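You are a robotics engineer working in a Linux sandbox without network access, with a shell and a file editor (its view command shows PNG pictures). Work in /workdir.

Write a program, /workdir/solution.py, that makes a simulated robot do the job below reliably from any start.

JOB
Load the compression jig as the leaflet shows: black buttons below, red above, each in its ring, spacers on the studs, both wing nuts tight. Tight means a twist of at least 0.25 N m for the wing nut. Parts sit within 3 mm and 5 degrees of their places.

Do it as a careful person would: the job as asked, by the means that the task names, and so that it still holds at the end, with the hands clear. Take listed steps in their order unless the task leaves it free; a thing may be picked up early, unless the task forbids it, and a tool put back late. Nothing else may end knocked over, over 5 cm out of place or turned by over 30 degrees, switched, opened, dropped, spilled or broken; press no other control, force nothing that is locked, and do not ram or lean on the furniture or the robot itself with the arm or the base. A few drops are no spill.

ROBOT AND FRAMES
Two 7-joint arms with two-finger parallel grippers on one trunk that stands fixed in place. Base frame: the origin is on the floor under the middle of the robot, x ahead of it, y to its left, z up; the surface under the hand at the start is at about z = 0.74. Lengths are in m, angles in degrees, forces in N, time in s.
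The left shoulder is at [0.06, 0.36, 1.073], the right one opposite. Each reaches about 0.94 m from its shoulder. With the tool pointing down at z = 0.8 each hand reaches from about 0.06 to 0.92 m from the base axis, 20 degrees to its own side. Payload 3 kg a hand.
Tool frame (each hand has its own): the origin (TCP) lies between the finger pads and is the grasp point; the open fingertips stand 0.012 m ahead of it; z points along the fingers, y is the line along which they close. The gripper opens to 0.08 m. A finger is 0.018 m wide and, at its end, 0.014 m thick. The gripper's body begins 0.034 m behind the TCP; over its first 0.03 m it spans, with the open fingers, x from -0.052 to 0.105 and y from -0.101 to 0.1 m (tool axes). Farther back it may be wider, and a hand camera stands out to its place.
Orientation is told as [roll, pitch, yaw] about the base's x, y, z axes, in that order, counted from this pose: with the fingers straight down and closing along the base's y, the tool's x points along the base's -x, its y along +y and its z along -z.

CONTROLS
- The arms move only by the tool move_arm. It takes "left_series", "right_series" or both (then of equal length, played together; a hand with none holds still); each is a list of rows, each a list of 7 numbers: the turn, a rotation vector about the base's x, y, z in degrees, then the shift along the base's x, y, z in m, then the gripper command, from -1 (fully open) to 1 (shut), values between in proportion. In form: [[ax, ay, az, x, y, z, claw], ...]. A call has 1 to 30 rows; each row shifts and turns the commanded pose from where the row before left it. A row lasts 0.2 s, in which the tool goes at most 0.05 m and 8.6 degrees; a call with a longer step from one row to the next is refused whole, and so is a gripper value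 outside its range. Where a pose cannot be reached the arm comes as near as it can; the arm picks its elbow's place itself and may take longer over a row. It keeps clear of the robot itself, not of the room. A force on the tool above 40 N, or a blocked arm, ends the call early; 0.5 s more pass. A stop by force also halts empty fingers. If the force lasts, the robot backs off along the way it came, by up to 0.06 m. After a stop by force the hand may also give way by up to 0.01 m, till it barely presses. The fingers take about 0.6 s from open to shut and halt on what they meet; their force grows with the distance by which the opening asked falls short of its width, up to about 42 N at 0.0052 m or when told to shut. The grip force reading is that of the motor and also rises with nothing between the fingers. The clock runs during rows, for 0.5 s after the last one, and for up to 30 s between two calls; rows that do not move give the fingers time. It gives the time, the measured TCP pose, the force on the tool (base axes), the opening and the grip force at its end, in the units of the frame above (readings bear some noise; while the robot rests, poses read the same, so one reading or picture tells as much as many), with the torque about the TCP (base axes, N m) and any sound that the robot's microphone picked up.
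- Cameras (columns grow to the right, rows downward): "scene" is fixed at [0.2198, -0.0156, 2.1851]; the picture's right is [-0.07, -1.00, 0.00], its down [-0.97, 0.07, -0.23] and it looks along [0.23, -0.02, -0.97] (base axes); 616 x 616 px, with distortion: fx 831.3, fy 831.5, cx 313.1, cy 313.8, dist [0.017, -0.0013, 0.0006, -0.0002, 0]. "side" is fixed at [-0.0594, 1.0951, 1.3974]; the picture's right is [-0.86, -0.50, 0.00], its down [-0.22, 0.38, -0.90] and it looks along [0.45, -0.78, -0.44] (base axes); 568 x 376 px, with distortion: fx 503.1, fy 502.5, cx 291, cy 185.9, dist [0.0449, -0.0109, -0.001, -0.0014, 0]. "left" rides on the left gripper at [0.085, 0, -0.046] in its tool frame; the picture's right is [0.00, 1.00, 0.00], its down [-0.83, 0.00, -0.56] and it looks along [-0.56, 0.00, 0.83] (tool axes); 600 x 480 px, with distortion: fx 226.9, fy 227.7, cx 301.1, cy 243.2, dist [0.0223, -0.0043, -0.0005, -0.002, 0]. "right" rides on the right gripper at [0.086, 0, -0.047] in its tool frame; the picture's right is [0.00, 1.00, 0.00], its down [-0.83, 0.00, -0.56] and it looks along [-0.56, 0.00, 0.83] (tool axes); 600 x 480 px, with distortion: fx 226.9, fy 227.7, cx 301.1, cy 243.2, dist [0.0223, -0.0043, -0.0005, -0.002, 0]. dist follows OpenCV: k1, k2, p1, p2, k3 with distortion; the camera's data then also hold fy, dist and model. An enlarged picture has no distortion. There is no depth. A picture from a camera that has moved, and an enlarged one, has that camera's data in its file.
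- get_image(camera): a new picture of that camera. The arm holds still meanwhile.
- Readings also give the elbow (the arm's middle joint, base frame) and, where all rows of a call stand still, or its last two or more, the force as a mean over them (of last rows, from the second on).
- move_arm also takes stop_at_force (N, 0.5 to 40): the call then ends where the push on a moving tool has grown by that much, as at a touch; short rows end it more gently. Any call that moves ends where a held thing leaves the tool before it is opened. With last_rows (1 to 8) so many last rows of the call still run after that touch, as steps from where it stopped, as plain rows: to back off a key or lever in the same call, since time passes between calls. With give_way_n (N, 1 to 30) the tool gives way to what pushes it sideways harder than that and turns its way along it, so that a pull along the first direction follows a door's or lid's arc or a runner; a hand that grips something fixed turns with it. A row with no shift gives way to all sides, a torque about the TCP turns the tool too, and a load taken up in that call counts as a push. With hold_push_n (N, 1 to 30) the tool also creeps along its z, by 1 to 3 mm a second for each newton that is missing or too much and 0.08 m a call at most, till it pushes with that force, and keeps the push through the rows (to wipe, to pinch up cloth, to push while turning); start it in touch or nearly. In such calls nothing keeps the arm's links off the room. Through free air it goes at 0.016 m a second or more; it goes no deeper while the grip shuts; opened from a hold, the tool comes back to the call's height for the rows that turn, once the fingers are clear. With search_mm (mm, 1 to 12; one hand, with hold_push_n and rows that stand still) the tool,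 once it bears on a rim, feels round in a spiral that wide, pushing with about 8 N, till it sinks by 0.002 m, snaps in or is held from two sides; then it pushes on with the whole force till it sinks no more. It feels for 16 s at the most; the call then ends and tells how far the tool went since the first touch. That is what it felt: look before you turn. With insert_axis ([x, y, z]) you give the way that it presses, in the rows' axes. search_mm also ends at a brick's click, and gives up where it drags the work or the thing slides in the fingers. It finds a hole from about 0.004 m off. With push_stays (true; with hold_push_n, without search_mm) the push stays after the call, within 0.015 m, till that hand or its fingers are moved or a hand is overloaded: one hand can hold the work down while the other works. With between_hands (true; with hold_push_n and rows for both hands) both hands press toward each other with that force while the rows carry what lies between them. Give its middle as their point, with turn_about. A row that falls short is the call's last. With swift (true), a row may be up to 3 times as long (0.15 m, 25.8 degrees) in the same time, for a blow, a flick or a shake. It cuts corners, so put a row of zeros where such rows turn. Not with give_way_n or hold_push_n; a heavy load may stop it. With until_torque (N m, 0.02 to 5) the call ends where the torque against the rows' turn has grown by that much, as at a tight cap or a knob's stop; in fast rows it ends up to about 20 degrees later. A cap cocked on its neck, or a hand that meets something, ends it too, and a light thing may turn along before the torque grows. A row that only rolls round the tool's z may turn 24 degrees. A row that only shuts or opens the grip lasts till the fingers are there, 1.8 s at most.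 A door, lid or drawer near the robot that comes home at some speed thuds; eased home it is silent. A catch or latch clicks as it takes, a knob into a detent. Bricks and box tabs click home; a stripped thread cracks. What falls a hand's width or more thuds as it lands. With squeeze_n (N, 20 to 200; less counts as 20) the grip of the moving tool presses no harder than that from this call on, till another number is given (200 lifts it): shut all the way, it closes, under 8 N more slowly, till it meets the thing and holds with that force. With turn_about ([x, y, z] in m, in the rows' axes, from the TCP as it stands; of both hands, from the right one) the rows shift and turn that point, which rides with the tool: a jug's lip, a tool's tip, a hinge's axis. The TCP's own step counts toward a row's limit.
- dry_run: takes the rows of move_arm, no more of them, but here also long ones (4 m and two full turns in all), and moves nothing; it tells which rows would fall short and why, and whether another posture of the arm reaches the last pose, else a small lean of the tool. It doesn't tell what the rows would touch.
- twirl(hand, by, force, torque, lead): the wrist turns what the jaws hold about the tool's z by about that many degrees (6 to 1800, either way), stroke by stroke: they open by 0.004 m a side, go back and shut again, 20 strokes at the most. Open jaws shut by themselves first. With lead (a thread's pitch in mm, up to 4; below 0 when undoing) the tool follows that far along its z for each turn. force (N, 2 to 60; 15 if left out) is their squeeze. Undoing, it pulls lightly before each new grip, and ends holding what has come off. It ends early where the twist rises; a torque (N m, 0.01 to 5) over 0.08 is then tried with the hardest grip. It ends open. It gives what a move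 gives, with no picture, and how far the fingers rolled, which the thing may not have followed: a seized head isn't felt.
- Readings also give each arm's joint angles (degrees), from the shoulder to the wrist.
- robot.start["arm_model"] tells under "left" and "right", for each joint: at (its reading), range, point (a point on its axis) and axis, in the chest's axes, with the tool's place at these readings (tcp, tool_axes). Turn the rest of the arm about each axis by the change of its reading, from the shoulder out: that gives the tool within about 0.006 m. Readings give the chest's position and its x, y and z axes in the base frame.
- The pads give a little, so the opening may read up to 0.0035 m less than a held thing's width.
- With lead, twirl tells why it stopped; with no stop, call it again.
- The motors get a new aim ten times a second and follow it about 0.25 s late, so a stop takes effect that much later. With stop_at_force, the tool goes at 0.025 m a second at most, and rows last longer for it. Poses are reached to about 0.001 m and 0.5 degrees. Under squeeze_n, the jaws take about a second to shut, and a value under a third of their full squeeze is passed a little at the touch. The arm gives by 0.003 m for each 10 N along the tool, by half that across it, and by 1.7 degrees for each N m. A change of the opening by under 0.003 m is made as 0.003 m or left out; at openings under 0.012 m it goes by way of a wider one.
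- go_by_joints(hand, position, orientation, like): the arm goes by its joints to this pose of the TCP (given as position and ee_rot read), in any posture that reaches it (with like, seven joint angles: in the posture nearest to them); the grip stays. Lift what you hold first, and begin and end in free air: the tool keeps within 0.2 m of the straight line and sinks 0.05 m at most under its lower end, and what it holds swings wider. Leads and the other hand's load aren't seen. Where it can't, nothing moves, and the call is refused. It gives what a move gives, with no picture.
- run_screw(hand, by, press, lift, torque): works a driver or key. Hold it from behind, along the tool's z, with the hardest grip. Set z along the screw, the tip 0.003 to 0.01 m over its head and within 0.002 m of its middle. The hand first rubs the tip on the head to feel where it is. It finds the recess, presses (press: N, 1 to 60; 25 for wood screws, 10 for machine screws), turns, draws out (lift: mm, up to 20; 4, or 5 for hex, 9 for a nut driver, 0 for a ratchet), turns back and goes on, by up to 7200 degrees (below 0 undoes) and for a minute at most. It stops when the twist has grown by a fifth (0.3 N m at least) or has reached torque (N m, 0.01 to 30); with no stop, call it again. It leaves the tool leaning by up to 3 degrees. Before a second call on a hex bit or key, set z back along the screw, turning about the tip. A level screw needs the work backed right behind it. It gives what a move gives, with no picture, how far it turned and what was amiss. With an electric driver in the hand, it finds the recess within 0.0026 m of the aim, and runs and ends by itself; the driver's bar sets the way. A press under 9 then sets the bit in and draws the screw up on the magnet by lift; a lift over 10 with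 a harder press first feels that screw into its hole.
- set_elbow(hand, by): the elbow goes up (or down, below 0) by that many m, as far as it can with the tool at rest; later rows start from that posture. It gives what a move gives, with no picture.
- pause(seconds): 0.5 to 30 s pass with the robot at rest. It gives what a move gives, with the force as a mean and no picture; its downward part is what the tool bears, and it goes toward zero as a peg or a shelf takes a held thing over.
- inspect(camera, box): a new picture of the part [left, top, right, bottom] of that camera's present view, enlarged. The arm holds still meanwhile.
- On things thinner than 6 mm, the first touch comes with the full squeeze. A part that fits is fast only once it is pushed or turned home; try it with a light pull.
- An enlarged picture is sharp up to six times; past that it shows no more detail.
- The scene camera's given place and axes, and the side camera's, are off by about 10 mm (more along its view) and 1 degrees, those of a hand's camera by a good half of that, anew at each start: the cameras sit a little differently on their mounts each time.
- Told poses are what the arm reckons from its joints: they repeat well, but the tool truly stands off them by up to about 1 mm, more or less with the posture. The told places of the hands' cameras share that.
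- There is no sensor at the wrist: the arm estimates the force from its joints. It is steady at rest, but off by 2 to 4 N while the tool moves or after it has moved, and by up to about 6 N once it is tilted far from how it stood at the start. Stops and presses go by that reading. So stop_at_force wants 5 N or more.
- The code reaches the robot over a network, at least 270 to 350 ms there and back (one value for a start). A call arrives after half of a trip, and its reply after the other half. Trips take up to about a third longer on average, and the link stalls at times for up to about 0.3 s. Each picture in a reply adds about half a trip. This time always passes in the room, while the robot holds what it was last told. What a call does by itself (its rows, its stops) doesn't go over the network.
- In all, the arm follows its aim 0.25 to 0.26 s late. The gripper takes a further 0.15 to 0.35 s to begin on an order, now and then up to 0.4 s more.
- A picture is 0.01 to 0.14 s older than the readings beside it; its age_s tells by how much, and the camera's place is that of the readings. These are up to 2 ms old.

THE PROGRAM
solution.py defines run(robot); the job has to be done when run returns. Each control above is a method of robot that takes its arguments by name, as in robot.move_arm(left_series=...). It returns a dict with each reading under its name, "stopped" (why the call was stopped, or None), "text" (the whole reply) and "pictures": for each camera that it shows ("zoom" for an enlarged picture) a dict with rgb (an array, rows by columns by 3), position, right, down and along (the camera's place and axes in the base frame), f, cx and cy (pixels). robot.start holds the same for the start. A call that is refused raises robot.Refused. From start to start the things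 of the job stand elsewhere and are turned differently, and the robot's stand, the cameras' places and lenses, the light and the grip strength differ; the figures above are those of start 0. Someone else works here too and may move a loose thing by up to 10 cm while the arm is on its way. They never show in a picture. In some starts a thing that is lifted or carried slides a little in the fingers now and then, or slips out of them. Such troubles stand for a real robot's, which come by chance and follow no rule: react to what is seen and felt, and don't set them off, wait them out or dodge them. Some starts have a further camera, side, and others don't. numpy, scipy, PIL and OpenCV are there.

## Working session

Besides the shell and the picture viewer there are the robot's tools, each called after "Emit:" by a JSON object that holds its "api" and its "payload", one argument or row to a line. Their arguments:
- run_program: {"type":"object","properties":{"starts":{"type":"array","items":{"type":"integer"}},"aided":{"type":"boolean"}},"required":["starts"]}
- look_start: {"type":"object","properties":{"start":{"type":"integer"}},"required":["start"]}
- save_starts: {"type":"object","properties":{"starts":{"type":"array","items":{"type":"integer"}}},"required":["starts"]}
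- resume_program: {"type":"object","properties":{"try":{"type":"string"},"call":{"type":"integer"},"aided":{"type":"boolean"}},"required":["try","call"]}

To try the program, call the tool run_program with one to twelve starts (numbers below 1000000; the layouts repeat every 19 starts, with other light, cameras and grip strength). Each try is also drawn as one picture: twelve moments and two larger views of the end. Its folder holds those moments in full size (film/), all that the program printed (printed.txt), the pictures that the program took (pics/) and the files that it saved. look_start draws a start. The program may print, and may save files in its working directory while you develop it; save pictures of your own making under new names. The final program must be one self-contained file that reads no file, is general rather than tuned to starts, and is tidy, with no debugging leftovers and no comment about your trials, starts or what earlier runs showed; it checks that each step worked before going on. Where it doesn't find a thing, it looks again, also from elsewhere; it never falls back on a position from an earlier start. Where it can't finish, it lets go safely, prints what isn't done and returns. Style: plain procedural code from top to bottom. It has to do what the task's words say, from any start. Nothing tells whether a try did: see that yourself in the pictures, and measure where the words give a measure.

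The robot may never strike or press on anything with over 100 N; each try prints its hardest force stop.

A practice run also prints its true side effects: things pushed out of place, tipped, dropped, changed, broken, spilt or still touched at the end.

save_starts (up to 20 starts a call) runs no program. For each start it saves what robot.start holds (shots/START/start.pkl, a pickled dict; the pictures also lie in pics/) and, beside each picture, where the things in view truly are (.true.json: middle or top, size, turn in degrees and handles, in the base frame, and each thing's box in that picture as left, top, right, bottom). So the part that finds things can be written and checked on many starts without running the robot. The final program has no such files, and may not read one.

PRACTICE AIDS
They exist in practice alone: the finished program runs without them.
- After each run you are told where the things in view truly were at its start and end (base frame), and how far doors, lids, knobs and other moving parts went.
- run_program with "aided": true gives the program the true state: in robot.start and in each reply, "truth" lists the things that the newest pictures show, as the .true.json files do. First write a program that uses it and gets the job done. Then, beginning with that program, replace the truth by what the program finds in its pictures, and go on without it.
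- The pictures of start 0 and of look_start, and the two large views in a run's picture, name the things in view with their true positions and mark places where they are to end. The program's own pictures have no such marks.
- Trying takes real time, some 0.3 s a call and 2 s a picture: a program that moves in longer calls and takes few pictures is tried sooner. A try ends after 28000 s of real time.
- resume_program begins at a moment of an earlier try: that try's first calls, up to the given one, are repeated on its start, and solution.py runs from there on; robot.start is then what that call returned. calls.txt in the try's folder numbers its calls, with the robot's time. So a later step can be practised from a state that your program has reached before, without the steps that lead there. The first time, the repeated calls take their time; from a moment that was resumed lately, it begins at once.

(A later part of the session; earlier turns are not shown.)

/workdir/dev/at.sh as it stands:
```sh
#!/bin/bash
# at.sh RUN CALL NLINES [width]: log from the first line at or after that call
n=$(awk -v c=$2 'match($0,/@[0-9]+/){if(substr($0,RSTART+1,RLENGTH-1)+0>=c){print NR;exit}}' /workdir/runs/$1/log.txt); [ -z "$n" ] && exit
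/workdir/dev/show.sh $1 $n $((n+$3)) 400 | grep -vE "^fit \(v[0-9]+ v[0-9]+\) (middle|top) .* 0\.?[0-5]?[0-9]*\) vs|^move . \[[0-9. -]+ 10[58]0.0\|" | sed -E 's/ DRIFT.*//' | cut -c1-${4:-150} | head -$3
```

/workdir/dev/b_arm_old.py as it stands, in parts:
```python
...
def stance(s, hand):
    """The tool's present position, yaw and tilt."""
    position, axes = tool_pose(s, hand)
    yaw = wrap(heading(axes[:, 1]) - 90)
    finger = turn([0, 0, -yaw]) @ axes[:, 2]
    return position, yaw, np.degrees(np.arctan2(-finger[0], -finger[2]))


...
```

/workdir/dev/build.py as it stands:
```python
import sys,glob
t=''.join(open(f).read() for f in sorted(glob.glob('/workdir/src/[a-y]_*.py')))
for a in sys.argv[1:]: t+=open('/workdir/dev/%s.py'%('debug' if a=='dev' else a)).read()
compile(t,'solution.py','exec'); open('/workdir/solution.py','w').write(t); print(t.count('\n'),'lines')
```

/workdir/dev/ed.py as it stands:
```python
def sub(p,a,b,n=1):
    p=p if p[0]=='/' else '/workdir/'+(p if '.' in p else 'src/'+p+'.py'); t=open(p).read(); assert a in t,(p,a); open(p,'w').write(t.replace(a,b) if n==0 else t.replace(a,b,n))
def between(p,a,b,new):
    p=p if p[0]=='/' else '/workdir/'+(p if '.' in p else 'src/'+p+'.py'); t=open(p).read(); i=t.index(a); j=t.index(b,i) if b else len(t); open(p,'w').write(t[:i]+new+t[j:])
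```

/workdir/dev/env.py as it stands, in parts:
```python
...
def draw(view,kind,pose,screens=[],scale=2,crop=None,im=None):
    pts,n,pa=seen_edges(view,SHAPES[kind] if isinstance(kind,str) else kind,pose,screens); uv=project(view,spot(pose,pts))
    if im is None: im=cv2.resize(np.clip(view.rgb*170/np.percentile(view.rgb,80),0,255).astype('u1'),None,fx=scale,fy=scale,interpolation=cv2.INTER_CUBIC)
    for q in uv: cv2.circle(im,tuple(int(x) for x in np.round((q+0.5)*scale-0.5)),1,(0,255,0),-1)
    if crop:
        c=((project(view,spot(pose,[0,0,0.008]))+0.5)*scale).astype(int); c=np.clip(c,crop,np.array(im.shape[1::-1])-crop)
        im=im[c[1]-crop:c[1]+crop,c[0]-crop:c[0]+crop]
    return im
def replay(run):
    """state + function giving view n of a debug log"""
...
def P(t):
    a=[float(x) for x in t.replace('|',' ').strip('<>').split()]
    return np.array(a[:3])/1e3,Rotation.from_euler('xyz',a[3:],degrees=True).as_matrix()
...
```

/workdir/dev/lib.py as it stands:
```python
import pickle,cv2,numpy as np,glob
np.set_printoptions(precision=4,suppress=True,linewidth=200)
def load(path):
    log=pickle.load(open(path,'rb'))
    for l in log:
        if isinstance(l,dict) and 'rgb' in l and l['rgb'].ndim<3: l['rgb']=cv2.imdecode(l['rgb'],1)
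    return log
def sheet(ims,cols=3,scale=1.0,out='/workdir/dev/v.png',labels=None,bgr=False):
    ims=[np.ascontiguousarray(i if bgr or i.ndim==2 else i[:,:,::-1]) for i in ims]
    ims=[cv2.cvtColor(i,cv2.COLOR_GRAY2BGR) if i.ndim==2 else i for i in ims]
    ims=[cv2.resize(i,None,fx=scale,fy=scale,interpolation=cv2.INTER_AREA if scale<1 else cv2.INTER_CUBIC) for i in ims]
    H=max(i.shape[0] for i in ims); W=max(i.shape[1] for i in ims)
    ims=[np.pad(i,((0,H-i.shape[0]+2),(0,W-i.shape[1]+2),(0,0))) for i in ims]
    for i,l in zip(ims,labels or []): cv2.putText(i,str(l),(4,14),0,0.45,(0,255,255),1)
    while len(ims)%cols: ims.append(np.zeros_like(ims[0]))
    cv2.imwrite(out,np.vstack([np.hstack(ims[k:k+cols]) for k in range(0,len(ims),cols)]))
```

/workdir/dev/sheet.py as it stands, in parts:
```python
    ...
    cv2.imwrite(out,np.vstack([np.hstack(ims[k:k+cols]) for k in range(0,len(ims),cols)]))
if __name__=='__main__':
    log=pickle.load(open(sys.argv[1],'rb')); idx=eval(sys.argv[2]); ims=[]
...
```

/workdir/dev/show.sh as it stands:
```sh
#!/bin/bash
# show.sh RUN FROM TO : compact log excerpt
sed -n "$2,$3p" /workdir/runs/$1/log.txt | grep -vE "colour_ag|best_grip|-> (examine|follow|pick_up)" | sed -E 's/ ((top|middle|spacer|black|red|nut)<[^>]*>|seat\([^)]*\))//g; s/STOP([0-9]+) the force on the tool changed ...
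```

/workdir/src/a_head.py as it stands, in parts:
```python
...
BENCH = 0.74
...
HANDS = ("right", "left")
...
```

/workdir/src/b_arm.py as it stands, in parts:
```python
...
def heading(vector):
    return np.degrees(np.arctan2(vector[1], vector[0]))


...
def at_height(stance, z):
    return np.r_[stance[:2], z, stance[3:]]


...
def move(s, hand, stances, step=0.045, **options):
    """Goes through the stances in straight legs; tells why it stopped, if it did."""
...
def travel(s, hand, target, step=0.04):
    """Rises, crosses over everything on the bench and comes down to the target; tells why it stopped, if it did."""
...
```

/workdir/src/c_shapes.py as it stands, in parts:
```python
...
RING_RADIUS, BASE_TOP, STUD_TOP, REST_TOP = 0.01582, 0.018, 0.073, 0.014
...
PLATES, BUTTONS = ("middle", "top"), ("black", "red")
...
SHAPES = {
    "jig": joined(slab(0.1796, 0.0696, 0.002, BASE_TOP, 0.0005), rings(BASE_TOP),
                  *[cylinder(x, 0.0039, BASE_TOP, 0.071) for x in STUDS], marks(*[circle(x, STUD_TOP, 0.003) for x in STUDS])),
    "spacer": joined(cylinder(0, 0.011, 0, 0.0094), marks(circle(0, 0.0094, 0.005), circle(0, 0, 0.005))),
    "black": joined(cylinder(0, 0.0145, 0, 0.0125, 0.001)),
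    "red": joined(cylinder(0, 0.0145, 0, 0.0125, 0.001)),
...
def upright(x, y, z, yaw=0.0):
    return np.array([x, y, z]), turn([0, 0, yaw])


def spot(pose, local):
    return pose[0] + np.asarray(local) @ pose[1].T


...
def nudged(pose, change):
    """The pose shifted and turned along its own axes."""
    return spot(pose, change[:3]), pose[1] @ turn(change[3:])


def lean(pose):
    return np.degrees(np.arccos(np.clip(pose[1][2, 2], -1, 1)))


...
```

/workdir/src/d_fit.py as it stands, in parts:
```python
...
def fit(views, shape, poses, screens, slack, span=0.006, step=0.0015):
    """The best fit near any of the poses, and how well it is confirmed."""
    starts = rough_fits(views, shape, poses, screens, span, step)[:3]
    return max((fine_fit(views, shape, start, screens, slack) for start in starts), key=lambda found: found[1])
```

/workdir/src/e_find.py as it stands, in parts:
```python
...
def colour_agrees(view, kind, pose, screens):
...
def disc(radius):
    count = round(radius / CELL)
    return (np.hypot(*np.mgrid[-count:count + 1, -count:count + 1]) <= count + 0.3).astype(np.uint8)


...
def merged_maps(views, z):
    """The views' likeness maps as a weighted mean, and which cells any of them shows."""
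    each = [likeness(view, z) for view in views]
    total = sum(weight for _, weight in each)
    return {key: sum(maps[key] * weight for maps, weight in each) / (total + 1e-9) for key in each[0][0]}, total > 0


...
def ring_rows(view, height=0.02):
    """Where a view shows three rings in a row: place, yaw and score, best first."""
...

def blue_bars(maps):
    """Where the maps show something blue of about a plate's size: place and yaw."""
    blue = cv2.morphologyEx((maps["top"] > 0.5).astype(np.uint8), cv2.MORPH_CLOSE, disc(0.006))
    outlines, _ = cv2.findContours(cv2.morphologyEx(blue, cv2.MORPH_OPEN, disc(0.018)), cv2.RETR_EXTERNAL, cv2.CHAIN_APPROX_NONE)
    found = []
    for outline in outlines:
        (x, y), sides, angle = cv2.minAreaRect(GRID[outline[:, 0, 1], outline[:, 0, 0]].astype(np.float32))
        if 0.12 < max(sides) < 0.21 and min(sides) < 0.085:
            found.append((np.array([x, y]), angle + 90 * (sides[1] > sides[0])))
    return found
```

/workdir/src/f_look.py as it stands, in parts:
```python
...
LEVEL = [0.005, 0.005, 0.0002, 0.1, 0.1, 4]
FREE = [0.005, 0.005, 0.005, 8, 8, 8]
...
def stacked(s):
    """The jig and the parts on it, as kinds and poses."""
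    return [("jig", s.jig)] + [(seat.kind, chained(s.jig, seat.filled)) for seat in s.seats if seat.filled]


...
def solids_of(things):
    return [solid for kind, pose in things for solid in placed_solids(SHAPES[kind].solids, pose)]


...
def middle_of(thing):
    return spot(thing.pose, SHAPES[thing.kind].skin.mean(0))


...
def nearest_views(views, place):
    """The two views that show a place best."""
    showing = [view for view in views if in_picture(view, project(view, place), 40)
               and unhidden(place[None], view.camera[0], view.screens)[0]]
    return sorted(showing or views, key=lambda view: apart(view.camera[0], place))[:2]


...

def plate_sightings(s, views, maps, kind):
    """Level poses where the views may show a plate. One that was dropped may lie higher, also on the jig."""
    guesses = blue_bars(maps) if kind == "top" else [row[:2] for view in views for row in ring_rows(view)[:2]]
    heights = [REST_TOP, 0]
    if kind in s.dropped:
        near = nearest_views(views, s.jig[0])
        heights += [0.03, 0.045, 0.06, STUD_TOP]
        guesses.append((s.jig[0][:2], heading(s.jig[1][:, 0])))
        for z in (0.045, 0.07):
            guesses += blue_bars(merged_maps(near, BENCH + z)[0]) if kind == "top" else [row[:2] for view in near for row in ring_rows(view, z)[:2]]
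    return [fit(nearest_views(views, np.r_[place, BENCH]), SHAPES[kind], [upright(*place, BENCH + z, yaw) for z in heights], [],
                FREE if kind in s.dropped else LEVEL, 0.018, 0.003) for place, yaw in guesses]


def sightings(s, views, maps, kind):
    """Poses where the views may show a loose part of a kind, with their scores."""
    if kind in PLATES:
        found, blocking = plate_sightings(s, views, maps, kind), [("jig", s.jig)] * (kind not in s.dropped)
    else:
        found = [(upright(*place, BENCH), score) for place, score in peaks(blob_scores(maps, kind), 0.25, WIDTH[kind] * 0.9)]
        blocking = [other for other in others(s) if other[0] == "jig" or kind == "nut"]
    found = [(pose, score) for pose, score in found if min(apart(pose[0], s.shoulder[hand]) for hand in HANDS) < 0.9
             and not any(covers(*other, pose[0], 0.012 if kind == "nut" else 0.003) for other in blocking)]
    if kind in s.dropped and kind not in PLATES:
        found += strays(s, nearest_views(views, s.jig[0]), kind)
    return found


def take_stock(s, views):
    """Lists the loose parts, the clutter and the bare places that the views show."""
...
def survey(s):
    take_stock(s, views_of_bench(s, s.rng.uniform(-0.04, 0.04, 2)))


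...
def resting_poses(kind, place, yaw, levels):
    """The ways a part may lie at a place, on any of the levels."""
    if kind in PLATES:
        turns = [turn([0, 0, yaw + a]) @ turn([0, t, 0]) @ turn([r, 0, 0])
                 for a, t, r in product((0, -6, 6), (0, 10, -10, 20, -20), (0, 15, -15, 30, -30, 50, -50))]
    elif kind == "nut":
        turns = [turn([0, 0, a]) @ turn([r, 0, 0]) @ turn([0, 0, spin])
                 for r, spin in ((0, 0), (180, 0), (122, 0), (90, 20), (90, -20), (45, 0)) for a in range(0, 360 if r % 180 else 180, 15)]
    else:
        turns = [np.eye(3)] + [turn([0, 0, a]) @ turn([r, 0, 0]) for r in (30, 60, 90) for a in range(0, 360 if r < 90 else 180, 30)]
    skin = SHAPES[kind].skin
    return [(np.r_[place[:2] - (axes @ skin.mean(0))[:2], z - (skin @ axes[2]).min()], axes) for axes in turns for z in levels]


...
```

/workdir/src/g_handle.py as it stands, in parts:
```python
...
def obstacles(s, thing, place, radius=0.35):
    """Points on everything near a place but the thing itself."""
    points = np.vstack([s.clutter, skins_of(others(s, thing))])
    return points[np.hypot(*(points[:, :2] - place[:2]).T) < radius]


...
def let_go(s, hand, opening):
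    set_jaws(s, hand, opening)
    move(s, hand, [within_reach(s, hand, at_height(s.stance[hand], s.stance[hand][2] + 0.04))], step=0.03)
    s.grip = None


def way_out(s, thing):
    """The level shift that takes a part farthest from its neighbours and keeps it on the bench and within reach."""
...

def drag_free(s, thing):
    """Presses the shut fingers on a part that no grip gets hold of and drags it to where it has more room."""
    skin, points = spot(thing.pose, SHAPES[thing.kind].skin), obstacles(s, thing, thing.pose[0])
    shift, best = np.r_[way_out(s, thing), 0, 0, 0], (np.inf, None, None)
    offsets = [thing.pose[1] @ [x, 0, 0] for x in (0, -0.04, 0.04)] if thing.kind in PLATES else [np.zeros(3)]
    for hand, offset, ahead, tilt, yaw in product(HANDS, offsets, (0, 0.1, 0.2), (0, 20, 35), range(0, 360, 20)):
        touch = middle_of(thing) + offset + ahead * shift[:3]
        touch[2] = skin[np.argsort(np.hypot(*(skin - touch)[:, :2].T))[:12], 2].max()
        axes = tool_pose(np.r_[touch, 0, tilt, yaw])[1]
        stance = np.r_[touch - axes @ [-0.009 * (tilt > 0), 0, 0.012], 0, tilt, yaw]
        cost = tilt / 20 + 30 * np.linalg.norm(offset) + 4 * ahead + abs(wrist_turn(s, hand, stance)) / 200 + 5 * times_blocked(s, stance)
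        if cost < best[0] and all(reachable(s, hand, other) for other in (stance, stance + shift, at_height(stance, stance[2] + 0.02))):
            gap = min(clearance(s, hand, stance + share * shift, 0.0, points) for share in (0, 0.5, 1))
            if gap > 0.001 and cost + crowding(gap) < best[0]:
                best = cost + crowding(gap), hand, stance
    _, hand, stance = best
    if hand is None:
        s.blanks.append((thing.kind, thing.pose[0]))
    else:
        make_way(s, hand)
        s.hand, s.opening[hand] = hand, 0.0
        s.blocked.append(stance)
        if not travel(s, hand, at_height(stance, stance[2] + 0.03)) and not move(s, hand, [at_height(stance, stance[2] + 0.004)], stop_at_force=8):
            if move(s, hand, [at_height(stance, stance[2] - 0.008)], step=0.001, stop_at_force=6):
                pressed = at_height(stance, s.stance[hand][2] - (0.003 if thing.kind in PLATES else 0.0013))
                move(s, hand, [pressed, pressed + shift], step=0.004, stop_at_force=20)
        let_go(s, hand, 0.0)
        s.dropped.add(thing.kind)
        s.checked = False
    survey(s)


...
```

Emit:
{"api": "run_program", "payload": {
  "starts": [19,21,24,25,28,32],
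  "aided": true
}}

```text
start 19: the program ran to its end; ended at 699 s after 337 calls; force stops 0; side effects: none; picture: runs/035_start19/film.png
truly, at the start (base frame, m): compression jig middle [0.568, 0.0, 0.776], turned -90.0 degrees; spacer ring middle [0.652, 0.491, 0.745], turned -90.0 degrees; spacer ring middle [0.471, 0.454, 0.745], turned 112.0 degrees; rubber button middle [0.476, -0.139, 0.746], turned 69.0 degrees; rubber button middle [0.443, 0.035, 0.746], turned 162.0 degrees; rubber button middle [0.564, -0.408, 0.746], turned -111.0 degrees; middle plate middle [0.554, 0.252, 0.758], turned -108.0 degrees; spacer ring middle [0.436, 0.317, 0.745], turned -177.0 degrees; spacer ring middle [0.698, 0.102, 0.745], turned -150.0 degrees; rubber button middle [0.705, 0.053, 0.746], turned 174.0 degrees; rubber button middle [0.624, -0.404, 0.746], turned 157.0 degrees; rubber button middle [0.653, -0.019, 0.746], turned 79.0 degrees; top plate middle [0.63, 0.228, 0.758], turned -108.0 degrees; wing nut middle [0.481, -0.205, 0.75], turned -50.0 degrees; wing nut middle [0.655, -0.102, 0.75], turned 50.0 degrees; plate rest middle [0.592, 0.24, 0.747], turned -108.0 degrees
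truly, at the end (base frame, m): compression jig middle [0.568, 0.0, 0.776], turned -90.0 degrees; spacer ring middle [0.569, 0.067, 0.783], turned -169.0 degrees; spacer ring middle [0.568, -0.067, 0.783], turned 51.0 degrees; rubber button middle [0.568, -0.035, 0.764], turned 83.0 degrees; rubber button middle [0.569, 0.0, 0.764], turned 177.0 degrees; rubber button middle [0.568, 0.035, 0.764], turned -51.0 degrees; middle plate middle [0.568, 0.001, 0.774], turned -90.0 degrees; spacer ring middle [0.568, 0.066, 0.763], turned 168.0 degrees; spacer ring middle [0.568, -0.067, 0.763], turned -150.0 degrees; rubber button middle [0.568, -0.035, 0.785], turned 129.0 degrees; rubber button middle [0.568, 0.035, 0.785], turned -166.0 degrees; rubber button middle [0.568, 0.0, 0.785], turned 5.0 degrees; top plate middle [0.569, 0.001, 0.795], turned -90.0 degrees; wing nut middle [0.568, 0.067, 0.816], turned 140.0 degrees; wing nut middle [0.568, -0.067, 0.815], turned -70.0 degrees
The jig is loaded and both wing nuts are tight.

start 21: the program ran to its end; ended at 848 s after 408 calls; force stops 0; side effects: none; picture: runs/035_start21/film.png
truly, at the start (base frame, m): compression jig middle [0.6, 0.024, 0.776], turned 179.0 degrees; spacer ring middle [0.619, 0.257, 0.745], turned 99.0 degrees; spacer ring middle [0.741, 0.394, 0.745], turned 64.0 degrees; rubber button middle [0.701, -0.394, 0.746], turned -57.0 degrees; rubber button middle [0.509, -0.088, 0.746], turned 81.0 degrees; rubber button middle [0.777, 0.023, 0.746], turned -170.0 degrees; middle plate middle [0.719, 0.207, 0.758], turned -94.0 degrees; spacer ring middle [0.883, 0.13, 0.745], turned 17.0 degrees; spacer ring middle [0.659, 0.34, 0.745], turned 154.0 degrees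; rubber button middle [0.623, 0.176, 0.746], turned -143.0 degrees; rubber button middle [0.592, -0.085, 0.746], turned -84.0 degrees; rubber button middle [0.533, -0.379, 0.746], turned 23.0 degrees; top plate middle [0.799, 0.201, 0.758], turned -94.0 degrees; wing nut middle [0.733, -0.123, 0.75], turned -170.0 degrees; wing nut middle [0.84, -0.225, 0.75], turned -159.0 degrees; plate rest middle [0.759, 0.204, 0.747], turned -94.0 degrees
truly, at the end (base frame, m): compression jig middle [0.6, 0.024, 0.776], turned 179.0 degrees; spacer ring middle [0.533, 0.026, 0.763], turned 67.0 degrees; spacer ring middle [0.533, 0.025, 0.783], turned 32.0 degrees; rubber button middle [0.565, 0.025, 0.764], turned -103.0 degrees; rubber button middle [0.6, 0.023, 0.764], turned -175.0 degrees; rubber button middle [0.635, 0.022, 0.764], turned -125.0 degrees; middle plate middle [0.6, 0.024, 0.774], turned -1.0 degrees; spacer ring middle [0.666, 0.022, 0.763], turned 151.0 degrees; spacer ring middle [0.667, 0.023, 0.783], turned 137.0 degrees; rubber button middle [0.635, 0.022, 0.785], turned -84.0 degrees; rubber button middle [0.6, 0.024, 0.785], turned -86.0 degrees; rubber button middle [0.565, 0.025, 0.785], turned -24.0 degrees; top plate middle [0.6, 0.024, 0.795], turned -2.0 degrees; wing nut middle [0.667, 0.022, 0.816], turned 141.0 degrees; wing nut middle [0.533, 0.025, 0.815], turned 139.0 degrees
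The jig is loaded and both wing nuts are tight.

start 24: the program ran to its end; ended at 576 s after 289 calls; force stops 0; side effects: none; picture: runs/035_start24/film.png
truly, at the start (base frame, m): compression jig middle [0.567, 0.012, 0.776], turned -85.0 degrees; spacer ring middle [0.573, 0.381, 0.745], turned 123.0 degrees; spacer ring middle [0.658, 0.051, 0.745], turned 43.0 degrees; rubber button middle [0.675, -0.018, 0.746], turned 15.0 degrees; rubber button middle [0.72, -0.267, 0.746], turned -166.0 degrees; rubber button middle [0.681, -0.143, 0.746], turned -29.0 degrees; middle plate middle [0.708, 0.231, 0.758], turned -105.0 degrees; spacer ring middle [0.787, 0.346, 0.745], turned -51.0 degrees; spacer ring middle [0.58, 0.331, 0.745], turned -43.0 degrees; rubber button middle [0.731, 0.014, 0.746], turned -114.0 degrees; rubber button middle [0.738, -0.199, 0.746], turned -104.0 degrees; rubber button middle [0.659, -0.228, 0.746], turned -133.0 degrees; top plate middle [0.786, 0.211, 0.758], turned -105.0 degrees; wing nut middle [0.848, -0.131, 0.75], turned -153.0 degrees; wing nut middle [0.477, -0.161, 0.75], turned 51.0 degrees; plate rest middle [0.747, 0.221, 0.747], turned -105.0 degrees
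truly, at the end (base frame, m): compression jig middle [0.567, 0.012, 0.776], turned -85.0 degrees; spacer ring middle [0.573, -0.055, 0.783], turned 82.0 degrees; spacer ring middle [0.573, -0.055, 0.763], turned 33.0 degrees; rubber button middle [0.567, 0.012, 0.764], turned 35.0 degrees; rubber button middle [0.564, 0.046, 0.764], turned -176.0 degrees; rubber button middle [0.57, -0.022, 0.764], turned -24.0 degrees; middle plate middle [0.568, 0.012, 0.774], turned -85.0 degrees; spacer ring middle [0.561, 0.078, 0.783], turned -73.0 degrees; spacer ring middle [0.561, 0.078, 0.763], turned -68.0 degrees; rubber button middle [0.568, 0.012, 0.785], turned -49.0 degrees; rubber button middle [0.565, 0.047, 0.785], turned -73.0 degrees; rubber button middle [0.571, -0.023, 0.785], turned -97.0 degrees; top plate middle [0.567, 0.011, 0.795], turned -85.0 degrees; wing nut middle [0.561, 0.079, 0.816], turned 146.0 degrees; wing nut middle [0.573, -0.055, 0.815], turned -50.0 degrees
The jig is loaded and both wing nuts are tight.

start 25: the program ran to its end; ended at 996 s after 454 calls; force stops 0; side effects: none; picture: runs/035_start25/film.png
truly, at the start (base frame, m): compression jig middle [0.547, -0.058, 0.776], turned -77.0 degrees; spacer ring middle [0.726, 0.055, 0.745], turned 59.0 degrees; spacer ring middle [0.464, 0.054, 0.745], turned -180.0 degrees; rubber button middle [0.633, -0.167, 0.746], turned 6.0 degrees; rubber button middle [0.624, -0.355, 0.746], turned -89.0 degrees; rubber button middle [0.354, -0.198, 0.746], turned -15.0 degrees; middle plate middle [0.552, 0.173, 0.758], turned -91.0 degrees; spacer ring middle [0.434, 0.261, 0.745], turned 40.0 degrees; spacer ring middle [0.759, 0.216, 0.745], turned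 26.0 degrees; rubber button middle [0.444, -0.352, 0.746], turned -73.0 degrees; rubber button middle [0.481, -0.262, 0.746], turned -82.0 degrees; rubber button middle [0.577, -0.392, 0.746], turned 180.0 degrees; top plate middle [0.632, 0.172, 0.758], turned -91.0 degrees; wing nut middle [0.57, -0.331, 0.75], turned -137.0 degrees; wing nut middle [0.583, -0.249, 0.75], turned 91.0 degrees; plate rest middle [0.592, 0.172, 0.747], turned -91.0 degrees
truly, at the end (base frame, m): compression jig middle [0.547, -0.058, 0.776], turned -77.0 degrees; spacer ring middle [0.532, 0.007, 0.763], turned 28.0 degrees; spacer ring middle [0.563, -0.123, 0.763], turned 178.0 degrees; rubber button middle [0.547, -0.059, 0.764], turned 4.0 degrees; rubber button middle [0.54, -0.024, 0.764], turned 14.0 degrees; rubber button middle [0.555, -0.092, 0.764], turned 89.0 degrees; middle plate middle [0.547, -0.057, 0.774], turned -76.0 degrees; spacer ring middle [0.531, 0.007, 0.783], turned 28.0 degrees; spacer ring middle [0.563, -0.123, 0.783], turned -4.0 degrees; rubber button middle [0.555, -0.091, 0.785], turned -30.0 degrees; rubber button middle [0.547, -0.058, 0.785], turned -53.0 degrees; rubber button middle [0.539, -0.024, 0.785], turned -151.0 degrees; top plate middle [0.547, -0.059, 0.795], turned -76.0 degrees; wing nut middle [0.532, 0.007, 0.816], turned 139.0 degrees; wing nut middle [0.563, -0.123, 0.815], turned -56.0 degrees
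The jig is loaded and both wing nuts are tight.

start 28: the program ran to its end; ended at 918 s after 436 calls; force stops 0; side effects: none; picture: runs/035_start28/film.png
truly, at the start (base frame, m): compression jig middle [0.448, -0.281, 0.776], turned -29.0 degrees; spacer ring middle [0.373, -0.064, 0.745], turned 110.0 degrees; spacer ring middle [0.626, 0.36, 0.745], turned -21.0 degrees; rubber button middle [0.664, -0.239, 0.746], turned -9.0 degrees; rubber button middle [0.592, -0.226, 0.746], turned -33.0 degrees; rubber button middle [0.611, -0.332, 0.746], turned 154.0 degrees; middle plate middle [0.529, 0.157, 0.758], turned -97.0 degrees; spacer ring middle [0.453, 0.28, 0.745], turned 43.0 degrees; spacer ring middle [0.548, 0.279, 0.745], turned -100.0 degrees; rubber button middle [0.699, 0.185, 0.746], turned 166.0 degrees; rubber button middle [0.518, -0.06, 0.746], turned 7.0 degrees; rubber button middle [0.677, -0.4, 0.746], turned 38.0 degrees; top plate middle [0.608, 0.147, 0.758], turned -97.0 degrees; wing nut middle [0.508, -0.454, 0.75], turned 169.0 degrees; wing nut middle [0.599, -0.166, 0.75], turned -22.0 degrees; plate rest middle [0.569, 0.152, 0.747], turned -97.0 degrees
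truly, at the end (base frame, m): compression jig middle [0.448, -0.281, 0.776], turned -29.0 degrees; spacer ring middle [0.506, -0.313, 0.763], turned 21.0 degrees; spacer ring middle [0.39, -0.249, 0.783], turned -80.0 degrees; rubber button middle [0.418, -0.264, 0.764], turned -67.0 degrees; rubber button middle [0.448, -0.281, 0.764], turned -107.0 degrees; rubber button middle [0.479, -0.298, 0.764], turned 125.0 degrees; middle plate middle [0.448, -0.281, 0.774], turned 151.0 degrees; spacer ring middle [0.39, -0.248, 0.763], turned 89.0 degrees; spacer ring middle [0.507, -0.313, 0.783], turned -100.0 degrees; rubber button middle [0.417, -0.264, 0.785], turned 152.0 degrees; rubber button middle [0.447, -0.281, 0.785], turned 68.0 degrees; rubber button middle [0.478, -0.299, 0.785], turned -5.0 degrees; top plate middle [0.463, -0.244, 0.762], turned -29.0 degrees; wing nut middle [0.508, -0.454, 0.75], turned 169.0 degrees; wing nut middle [0.599, -0.166, 0.75], turned -22.0 degrees
Not done: a part (top) is not found within reach. Parts not in place: top, nut, nut. The wing nuts are not tight.

start 32: the program ran to its end; ended at 616 s after 315 calls; force stops 0; side effects: none; picture: runs/035_start32/film.png
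truly, at the start (base frame, m): compression jig middle [0.4, 0.094, 0.776], turned 165.0 degrees; spacer ring middle [0.656, 0.435, 0.745], turned 42.0 degrees; spacer ring middle [0.44, 0.182, 0.745], turned -19.0 degrees; rubber button middle [0.302, -0.221, 0.746], turned -36.0 degrees; rubber button middle [0.588, 0.112, 0.746], turned 150.0 degrees; rubber button middle [0.559, -0.02, 0.746], turned 119.0 degrees; middle plate middle [0.565, 0.242, 0.758], turned -71.0 degrees; spacer ring middle [0.413, 0.284, 0.745], turned 48.0 degrees; spacer ring middle [0.483, 0.475, 0.745], turned -142.0 degrees; rubber button middle [0.542, 0.046, 0.746], turned -26.0 degrees; rubber button middle [0.479, -0.078, 0.746], turned 54.0 degrees; rubber button middle [0.526, -0.165, 0.746], turned -171.0 degrees; top plate middle [0.641, 0.267, 0.758], turned -71.0 degrees; wing nut middle [0.534, -0.253, 0.75], turned 175.0 degrees; wing nut middle [0.656, 0.036, 0.75], turned 157.0 degrees; plate rest middle [0.603, 0.255, 0.747], turned -71.0 degrees
truly, at the end (base frame, m): compression jig middle [0.4, 0.094, 0.776], turned 165.0 degrees; spacer ring middle [0.336, 0.111, 0.783], turned 113.0 degrees; spacer ring middle [0.465, 0.077, 0.763], turned 72.0 degrees; rubber button middle [0.366, 0.103, 0.764], turned 24.0 degrees; rubber button middle [0.399, 0.094, 0.764], turned -120.0 degrees; rubber button middle [0.435, 0.085, 0.764], turned 180.0 degrees; middle plate middle [0.401, 0.094, 0.774], turned -15.0 degrees; spacer ring middle [0.335, 0.111, 0.763], turned 109.0 degrees; spacer ring middle [0.465, 0.077, 0.783], turned -141.0 degrees; rubber button middle [0.4, 0.094, 0.785], turned -10.0 degrees; rubber button middle [0.434, 0.084, 0.785], turned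 139.0 degrees; rubber button middle [0.367, 0.103, 0.785], turned -96.0 degrees; top plate middle [0.401, 0.093, 0.795], turned -15.0 degrees; wing nut middle [0.335, 0.111, 0.815], turned 170.0 degrees; wing nut middle [0.465, 0.077, 0.816], turned -21.0 degrees
The jig is loaded and both wing nuts are tight.
```

```bash
cd /workdir; cat > dev/events.py <<'E'
import sys,re,glob
for d in sorted(glob.glob('/workdir/runs/%s_start*'%sys.argv[1])):
    T=open(d+'/log.txt').read(); out=[]
    for b in re.split(r'^bring ',T,flags=re.M)[1:]:
        call=re.search(r'@(\d+)',b)[1]; kind=re.match(r' *(\w+)',b)[1]; body=b.split('\n-> bring')[0]
        f=re.findall(r'fit \([^)]*\) %s -> \(<[^|]*\|([^>]*)> (\S+)\) vs truth \[([^\]]*)\] tilt (\S+)'%kind,b.split('-> examine')[0])
        ev=' '.join(x for x,p in (('exF','examine False'),('DRAG','drag_free'),('level','level_plate'),('pickF','pick_up False'),('put','put_down True'),('putF','put_down False'),('INJ','INJECT'),('40N','passed its limit'),('slip','left the tool'),('blocked','blocked'),('short','fell short'),('lowF','lower_onto_seat False'),('carryF','carry_to_seat None')) if p in body)
        if re.search(r'check_seat False[^\n]*\n(.*\n){0,40}?.*check_seat False',b): ev+=' seatF'
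        if not ev or not f: continue
        f=f[-1]; out.append('@%s %s T%s q%s e%.0f %s%s'%(call,kind,f[3],f[1][:4],max(abs(float(x)) for x in f[2].split()),ev,' ok' if 'seat_part True' in body else ''))
    print(d.split('_')[-1],'; '.join(out),re.findall('EVAL (.*)',T))
E
python3 dev/events.py 035
```

```text
start19 @107 middle T0 q0.91 e0 INJ carryF; @132 middle T0 q0.93 e1 DRAG; @253 top T0 q0.82 e0 INJ carryF; @279 top T9 q0.89 e0 level ok; @296 nut T0 q0.86 e1 put carryF ['worst 6.5: 1.0 0.0 0.0 0.0 0.0 0.0 n6.5 n5.5']
start21 @110 middle T0 q0.91 e1 INJ carryF; @137 middle T0 q0.89 e1 DRAG; @161 middle T0 q0.90 e1 INJ carryF; @186 middle T0 q0.68 e2 DRAG; @306 top T0 q0.78 e1 INJ carryF; @333 top T0 q0.85 e1 INJ carryF ['worst 6.6: 1.0 1.4 0.4 0.0 1.4 0.4 n6.5 n5.5']
start24 @170 red T0 q0.91 e0  seatF ok; @191 red T0 q0.90 e1 put; @263 nut T0 q0.75 e0 put carryF ['worst 6.5: 0.0 0.9 0.9 1.0 1.1 1.0 n6.5 n5.5']
start25 @82 black T0 q0.82 e2 put carryF; @93 black T0 q0.83 e1  seatF ok; @130 middle T0 q0.92 e0 INJ carryF; @155 middle T0 q0.92 e0 DRAG; @285 top T0 q0.83 e0 INJ carryF; @307 top T28 q0.87 e96 exF; @326 top T28 q0.91 e1 DRAG; @354 top T0 q0.89 e1 slip carryF; @380 top T0 q0.66 e4 INJ carryF; @402 top T22 q0.90 e1 level ok ['worst 6.5: 1.0 0.9 0.2 0.0 0.2 1.1 n6.5 n5.5']
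start28 @120 middle T0 q0.92 e0 INJ carryF; @149 middle T16 q0.89 e0 level ok; @247 top T0 q0.74 e1 INJ lowF; @273 top T55 q0.88 e37 exF; @291 top T55 q0.90 e26 DRAG; @309 top T55 q0.91 e24 exF; @371 top T55 q0.92 e31 exF ['worst 232.7: 0.0 0.6 0.4 1.0 0.4 1.2 n-59.5 n-59.5']
start32 @108 middle T0 q0.87 e1 INJ carryF; @191 red T0 q0.92 e1 pickF; @198 red T0 q0.12 e62 exF; @248 top T0 q0.81 e0 INJ lowF ['worst 6.5: 1.0 1.2 0.2 0.0 1.0 0.8 n6.5 n5.5']
```

```bash
cd /workdir; dev/at.sh 035_start28 273 9 170; dev/at.sh 035_start28 291 14 170;  dev/at.sh 035_start25 307 9 170; cd dev; cat > t9.py <<'E'
from env import *
import re
ims=[]
for run,call in (('035_start28',273),('035_start25',307)):
    T=open('/workdir/runs/%s/log.txt'%run).read(); T=T[T.index('@%d'%call):]
    m=re.search(r'fit \(v(\d+) v(\d+)\) top -> \((<[^>]*>)',T)
    s,L,view=replay(run)
    for n in (m[1],m[2]):
        v=view(int(n)); im=draw(v,'top',P(m[3]),solids_of(stacked(s)),scale=1); ims.append(cv2.resize(im,(500,400)))
cv2.imwrite('/workdir/dev/v.png',np.vstack([np.hstack(ims[:2]),np.hstack(ims[2:])])[...,::-1])
E
python3 t9.py
```

```text
bring   @273
approach   @273
move l [443.1 -279.7 855.0|0 0 -28.6] 
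examine  left  @274
move l [443.4 -279.9 855.0|0 0 -128.6] 
bring   @291
approach   @291
move r [440.6 -288.3 855.0|0 0 55.7] 
examine  right  @293
move r [440.4 -288.2 855.0|0 0 -44.2] 
drag_free   @296
way_out  -> [0.03, 052, 0]
survey   @296
bring   @307
approach   @307
move r [546.2 -55.9 855.0|0 0 103.8] 
examine  right  @309
move r [546.8 -55.5 855.0|0 0 3.9] 
survey   @312
```

View /workdir/dev/v.png

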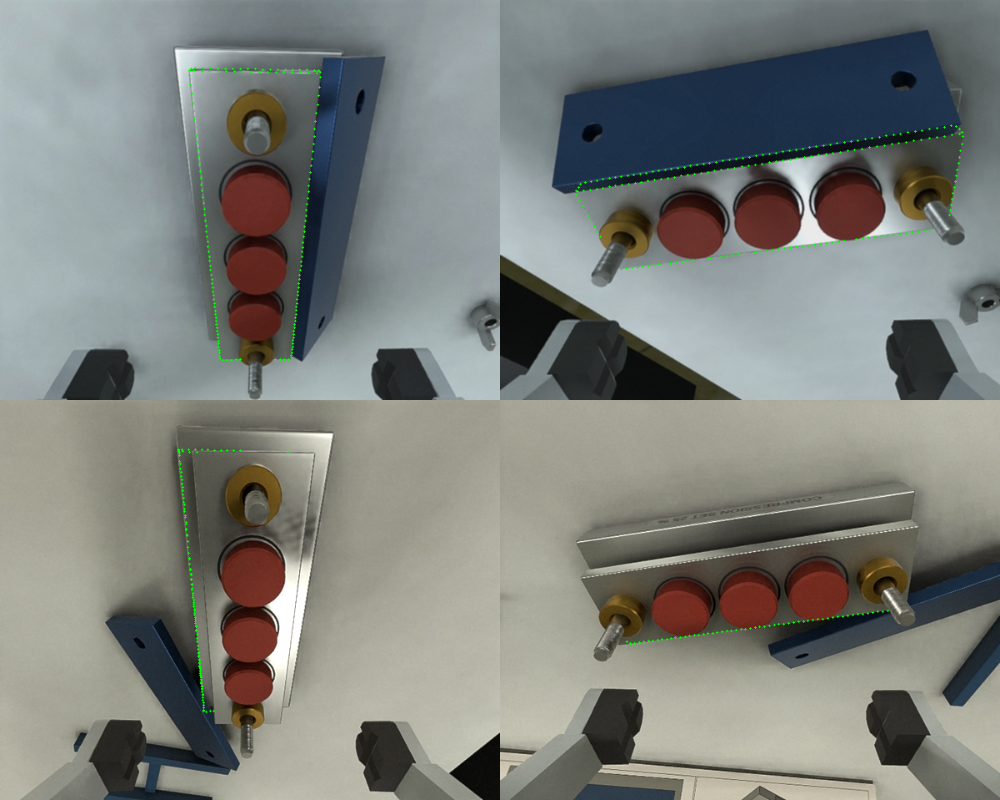

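```bash
cd /workdir; cat dev/mkresume.py; cut -c1-200 dev/resume.py | tail -22; grep -n "INJECT top" runs/035_start28/log.txt; grep -n "@2[67][0-9]" runs/035_start28/log.txt | cut -c1-100 | head
```

```text
"""python3 dev/mkresume.py RUN CALL -> dev/resume.py (state of the last view at or before CALL)"""
import sys,pickle,base64,zlib,os,numpy as np
run,call=sys.argv[1],int(sys.argv[2])
L=pickle.load(open(f'/workdir/runs/{run}/log.pkl','rb')); st=pickle.load(open(f'/workdir/shots/{int(run.split("start")[-1])%19}/start.pkl','rb'))
l=[x for x in L if x['call']<=call][-1]
tl=lambda p: None if p is None else (p[0].tolist(),p[1].tolist())
d=dict(mount={x['hand']:x['mount'].tolist() for x in L},jig=tl(l['jig']),filled=[tl(p) for p in l['filled']],loose=[(k,tl(p)) for k,p in l['loose']],hand=l['hand'],
       arm={h:{'point':np.array(st['arm_model'][h]['point']).tolist()} for h in ('left','right')})
open('/workdir/dev/resume.py','w').write('''

_fresh_set_up, _saved = set_up, %r
def set_up(robot):
    start = dict(robot.start, arm_model=_saved['arm'])
    start['chest position'] = [0, 0, 1.0731]
    start['pictures'] = {h: robot.get_image(camera=h)['pictures'][h] for h in HANDS}
    s = _fresh_set_up(SimpleNamespace(start=start)); s.robot = robot
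    pose = lambda p: p and (np.array(p[0]), np.array(p[1]))
    s.mount_error = {h: np.array(m) for h, m in _saved['mount'].items()}
    s.jig, s.hand = pose(_saved['jig']), _saved['hand']
    for seat, f in zip(s.seats, _saved['filled']): seat.filled = pose(f)
    s.loose = [loose_part(k, pose(p)) for k, p in _saved['loose']]
    s.opening = {h: max(start[h + '_width'], 0.03) for h in HANDS}
    s.clutter, s.bare = np.zeros((0, 3)), np.zeros(GRID.shape[:2])
    return s
''' % d)
print('view',L.index(l) if 0 else [i for i,x in enumerate(L) if x is l],'call',l['call'])


_fresh_set_up, _saved = set_up, {'mount': {'right': [0.0012768321294767601, -0.0038465921550232905, 0.003770414534356654, 0.11140880415635425, -0.19277426173936565, 0.2913977160920188], 'left': [-0.00
def set_up(robot):
    start = dict(robot.start, arm_model=_saved['arm'])
    start['chest position'] = [0, 0, 1.0731]
    start['pictures'] = {h: robot.get_image(camera=h)['pictures'][h] for h in HANDS}
    s = _fresh_set_up(SimpleNamespace(start=start)); s.robot = robot
    pose = lambda p: p and (np.array(p[0]), np.array(p[1]))
    s.mount_error = {h: np.array(m) for h, m in _saved['mount'].items()}
    s.jig, s.hand = pose(_saved['jig']), _saved['hand']
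    for seat, f in zip(s.seats, _saved['filled']): seat.filled = pose(f)
    s.loose = [SimpleNamespace(kind=k, pose=pose(p), tries=0) for k, p in _saved['loose']]
    s.opening = {h: max(start[h + '_width'], 0.03) for h in HANDS}
    s.clutter, s.bare = np.zeros((0, 3)), np.zeros(GRID.shape[:2])
    return s
836:      INJECT top @257 [447.4 -280.4 826.5|-0.4 0.2 -29.4]
856:bring  top<443.1 -279.7 768.2|-0.1 -4.6 151.4> seat(top 0 None)  @273
857:  approach  top<443.1 -279.7 768.2|-0.1 -4.6 151.4> seat(top 0 None)  @273
860:    examine  left top<443.1 -279.7 768.2|-0.1 -4.6 151.4>  @274
866:    survey   @277
```

```bash
cd /workdir; cat > dev/p1.py <<'E'
import sys; sys.path.insert(0,'/workdir/dev')
from ed import *
sub('e_find','cv2.MORPH_OPEN, disc(0.018)), cv2.RETR','cv2.MORPH_OPEN, disc(width / 2)), cv2.RETR')
sub('e_find','''def blue_bars(maps):
    """Where the maps show something blue of about a plate's size: place and yaw."""''','''def blue_bars(maps, width):
    """Where the maps show something blue of about a plate's length and at least of some width: place and yaw."""''')
between('f_look','def plate_sightings','def sightings','''def plate_sightings(s, views, maps, kind):
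    """Poses where the views may show a plate. One that was dropped may lean or lie higher, also on the jig."""
    guesses = blue_bars(maps, 0.036) if kind == "top" else [row[:2] for view in views for row in ring_rows(view)[:2]]
    heights, rolls, slack = [REST_TOP, 0], [0], LEVEL
    if kind in s.dropped:
        heights, rolls, slack = heights + [0.03, 0.045, 0.06, STUD_TOP], (0, 25, -25, 50, -50), FREE
        near = nearest_views(views, s.jig[0])
        guesses.append((s.jig[0][:2], heading(s.jig[1][:, 0])))
        for z in (0.02, 0.045, 0.07):
            guesses += blue_bars(merged_maps(near, BENCH + z)[0], 0.02) if kind == "top" else [row[:2] for view in near for row in ring_rows(view, z)[:2]]
    found = []
    for place, yaw in guesses:
        near = nearest_views(views, np.r_[place, BENCH])
        poses = [nudged(upright(*place, BENCH + z, yaw), [0, 0, 0, roll, 0, 0]) for z in heights for roll in rolls]
        pose, quality = fit(near, SHAPES[kind], poses, [], slack, 0.018, 0.003)
        if colour_agrees(near[0], kind, pose, []):
            found.append((pose, quality))
    return found


''')
sub('f_look','(0, 15, -15, 30, -30, 50, -50))]','(0, 15, -15, 30, -30, 48, -48, 65, -65))]')
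between('g_handle','def drag_free','        touch = middle_of','''def drag_free(s, thing):
    """Presses the shut fingers on a part that no grip gets hold of and drags it to where it has more room.
    A steep plate is pressed on its upper edge."""
    skin, points = spot(thing.pose, SHAPES[thing.kind].skin), obstacles(s, thing, thing.pose[0])
    shift, best = np.r_[way_out(s, thing), 0, 0, 0], (np.inf, None, None)
    uphill = 0.02 * np.sign(thing.pose[1][2, 1]) * (abs(thing.pose[1][2, 1]) > 0.6)
    offsets = [thing.pose[1] @ [x, uphill, 0] for x in (0, -0.04, 0.04)] if thing.kind in PLATES else [np.zeros(3)]
    for hand, offset, ahead, tilt, yaw in product(HANDS, offsets, (0, 0.1, 0.2), (0, 20, 35), range(0, 360, 20)):
''')
between('g_handle','        if not travel(s, hand, at_height(stance, stance[2] + 0.03))','        let_go(s, hand, 0.0)','''        if not travel(s, hand, at_height(stance, stance[2] + 0.02)) and move(s, hand, [at_height(stance, stance[2] - 0.008)], step=0.001, stop_at_force=6):
            pressed = at_height(stance, s.stance[hand][2] - (0.003 if thing.kind in PLATES else 0.0013))
            move(s, hand, [pressed, pressed + shift], step=0.004, stop_at_force=20)
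''')
E
python3 dev/p1.py; cd dev; cat > plates.py <<'E'
"""replays every survey after a plate drop and compares the listed plate with the truth"""
from env import *
import re,time
from multiprocessing import Pool
def one(run):
    T=open('/workdir/runs/%s/log.txt'%run).read(); s,L,view=replay(run); out=[]; last=None; drop=set()
    for m in re.finditer(r'INJECT (middle|top)|take_stock  \(v(\d+) \.\.6\)',T):
        if m[1]: drop.add(m[1]); continue
        n=int(m[2])
        if not drop: continue
        views=[view(k) for k in range(n,n+6)]; s.dropped=set(drop); s.blanks=[]
        kind=next((x.kind for x in s.seats if x.kind in PLATES and not x.filled),None)
        tr=[t for k in range(n,n+6) for t in L[k]['truth'] if kind and t['name']==kind+' plate']
        if kind not in drop or not tr or (last is not None and np.allclose(last,tr[-1]['centre'],atol=0.003)): continue
        last=tr[-1]['centre']; t0=time.time(); take_stock(s,views); g=[t for t in s.loose if t.kind==kind]
        out.append('%s T%d %s'%(kind[0],tr[-1]['tilt'],'e%.0f l%.0f'%(1e3*np.linalg.norm(middle_of(g[0])-last),lean(g[0].pose)) if g else 'NONE'))
    return run+' '+'; '.join(out)+' %.0fs'%(time.time()-t0 if out else 0)
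if __name__=='__main__':
    for r in Pool(4).map(one,[d.split('/')[-1] for p in sys.argv[1:] for d in sorted(glob.glob('/workdir/runs/%s_*'%p))]): print(r)
E
nproc; time python3 plates.py 031 035
```

```text
2
031_start0 t T2 e2 l2; t T10 e1 l9 32s
031_start17 m T0 e3 l3 27s
031_start2 m T180 e2 l1 32s
031_start22  0s
031_start23 m T0 e3 l0; t T0 e3 l1 8s
031_start27 m T0 e5 l4 22s
031_start30 m T0 e1 l9; t T7 e1 l7 19s
031_start5 t T24 e2 l13 9s
035_start19 m T0 e2 l2; m T0 e4 l2; t T9 e1 l9 9s
035_start21 m T0 e2 l16; m T0 e0 l5; m T0 e3 l4; m T0 e1 l1; t T0 e1 l17; t T0 e4 l2 3s
035_start24  0s
035_start25 m T0 e6 l3; m T0 e3 l3; t T28 e5 l19; t T0 e7 l3; t T22 e5 l22 6s
035_start28 m T16 e4 l13; t T55 e4 l55 12s
035_start32 m T0 e1 l3; t T0 e24 l46 4s
real	2m21.815s
user	4m33.814s
sys	0m4.247s
```

```bash
cd /workdir; python3 dev/mkresume.py 035_start28 272; cat > dev/exp5.py <<'E'

def get_bearings(s):
    s.dropped.add('top'); s.checked = False; survey(s); s.seats = s.seats[:-2]
_bring5 = bring
def bring(s, thing, seat):
    if _D.calls > 220: raise RuntimeError('call cap')
    _bring5(s, thing, seat)
def tighten(s): pass
E
python3 dev/build.py resume dev exp5
```

```text
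view [92] call 271
1682 lines
```

Emit:
{"api": "resume_program", "payload": {
  "try": "035_start28",
  "call": 272,
  "aided": true
}}

```text
start 28: the program ran to its end; ended at 1207 s after 239 calls; force stops 2, the hardest at 40 N; side effects: none; picture: runs/036_start28/film.png
truly, at the start (base frame, m): compression jig middle [0.448, -0.281, 0.776], turned -29.0 degrees; spacer ring middle [0.373, -0.064, 0.745], turned 110.0 degrees; spacer ring middle [0.626, 0.36, 0.745], turned -21.0 degrees; rubber button middle [0.664, -0.239, 0.746], turned -9.0 degrees; rubber button middle [0.592, -0.226, 0.746], turned -33.0 degrees; rubber button middle [0.611, -0.332, 0.746], turned 154.0 degrees; middle plate middle [0.529, 0.157, 0.758], turned -97.0 degrees; spacer ring middle [0.453, 0.28, 0.745], turned 43.0 degrees; spacer ring middle [0.548, 0.279, 0.745], turned -100.0 degrees; rubber button middle [0.699, 0.185, 0.746], turned 166.0 degrees; rubber button middle [0.518, -0.06, 0.746], turned 7.0 degrees; rubber button middle [0.677, -0.4, 0.746], turned 38.0 degrees; top plate middle [0.608, 0.147, 0.758], turned -97.0 degrees; wing nut middle [0.508, -0.454, 0.75], turned 169.0 degrees; wing nut middle [0.599, -0.166, 0.75], turned -22.0 degrees; plate rest middle [0.569, 0.152, 0.747], turned -97.0 degrees
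truly, at the end (base frame, m): compression jig middle [0.448, -0.281, 0.776], turned -29.0 degrees; spacer ring middle [0.506, -0.313, 0.763], turned 21.0 degrees; spacer ring middle [0.39, -0.249, 0.783], turned -81.0 degrees; rubber button middle [0.418, -0.264, 0.764], turned -67.0 degrees; rubber button middle [0.448, -0.281, 0.764], turned -107.0 degrees; rubber button middle [0.479, -0.299, 0.764], turned 125.0 degrees; middle plate middle [0.447, -0.282, 0.774], turned 151.0 degrees; spacer ring middle [0.39, -0.248, 0.763], turned 89.0 degrees; spacer ring middle [0.506, -0.314, 0.783], turned -100.0 degrees; rubber button middle [0.417, -0.264, 0.785], turned 152.0 degrees; rubber button middle [0.447, -0.281, 0.785], turned 68.0 degrees; rubber button middle [0.478, -0.299, 0.785], turned -5.0 degrees; top plate middle [0.484, -0.207, 0.744], turned -26.0 degrees; wing nut middle [0.508, -0.454, 0.75], turned 169.0 degrees; wing nut middle [0.599, -0.166, 0.75], turned -22.0 degrees
Not done: call cap. Parts not in place: top. The wing nuts are not tight.
```

```bash
cd /workdir; python3 dev/events.py 036; grep -E "ODDSTOP|way_out|drag_free  " runs/036_start28/log.txt | cut -c1-190 | head -24
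```

```text
start28 @14 top T55 q0.90 e1 DRAG; @39 top T54 q0.69 e10 exF; @57 top T54 q0.72 e1 DRAG; @80 top T54 q0.91 e1 DRAG; @105 top T54 q0.75 e1 DRAG; @129 top T54 q0.84 e0 DRAG; @152 top T25 q0.92 e1 DRAG 40N; @175 top T24 q0.91 e0 DRAG; @207 top T0 q0.92 e1 DRAG 40N ['worst 96.8: 0.0 0.6 1.1 1.0 0.4 1.2']
    drag_free  top<461.9 -246.8 759.0|55.3 -0.1 151.3>  @19
      way_out  top<461.9 -246.8 759.0|55.3 -0.1 151.3> -> [0.03, 0.052, 0.0]
    drag_free  top<461.5 -246.5 758.5|55.6 -0.1 151.3>  @62
      way_out  top<461.5 -246.5 758.5|55.6 -0.1 151.3> -> [0.03, 0.052, 0.0]
    drag_free  top<461.9 -246.9 759.0|55.1 -0.1 151.1>  @85
      way_out  top<461.9 -246.9 759.0|55.1 -0.1 151.1> -> [0.03, 0.052, 0.0]
    drag_free  top<461.7 -247.2 758.7|55.6 -0.1 151.1>  @110
      way_out  top<461.7 -247.2 758.7|55.6 -0.1 151.1> -> [0.03, 0.052, 0.0]
    drag_free  top<462.0 -246.8 759.1|53.9 0.1 150.9>  @134
      way_out  top<462.0 -246.8 759.1|53.9 0.1 150.9> -> [0.03, 0.052, 0.0]
    drag_free  top<469.2 -234.1 750.0|24.2 -0.2 151.0>  @157
      way_out  top<469.2 -234.1 750.0|24.2 -0.2 151.0> -> [0.03, 0.052, 0.0]
      ODDSTOP @160 t1005 stopped in row 4 (right hand): the force on the tool passed its limit at 40 N (the readings are from after the stop); the commanded pose is now the me [472.3 -229.8 
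    drag_free  top<470.3 -232.2 749.4|23.1 0.1 150.9>  @180
      way_out  top<470.3 -232.2 749.4|23.1 0.1 150.9> -> [0.03, 0.052, 0.0]
    drag_free  top<473.9 -226.3 739.8|0.6 -0.1 150.9>  @212
      way_out  top<473.9 -226.3 739.8|0.6 -0.1 150.9> -> [0.03, 0.052, 0.0]
      ODDSTOP @215 t1163 stopped in row 10 (right hand): the force on the tool passed its limit at 40 N (the readings are from after the stop); the commanded pose is now the m [486.8 -204.7 
```

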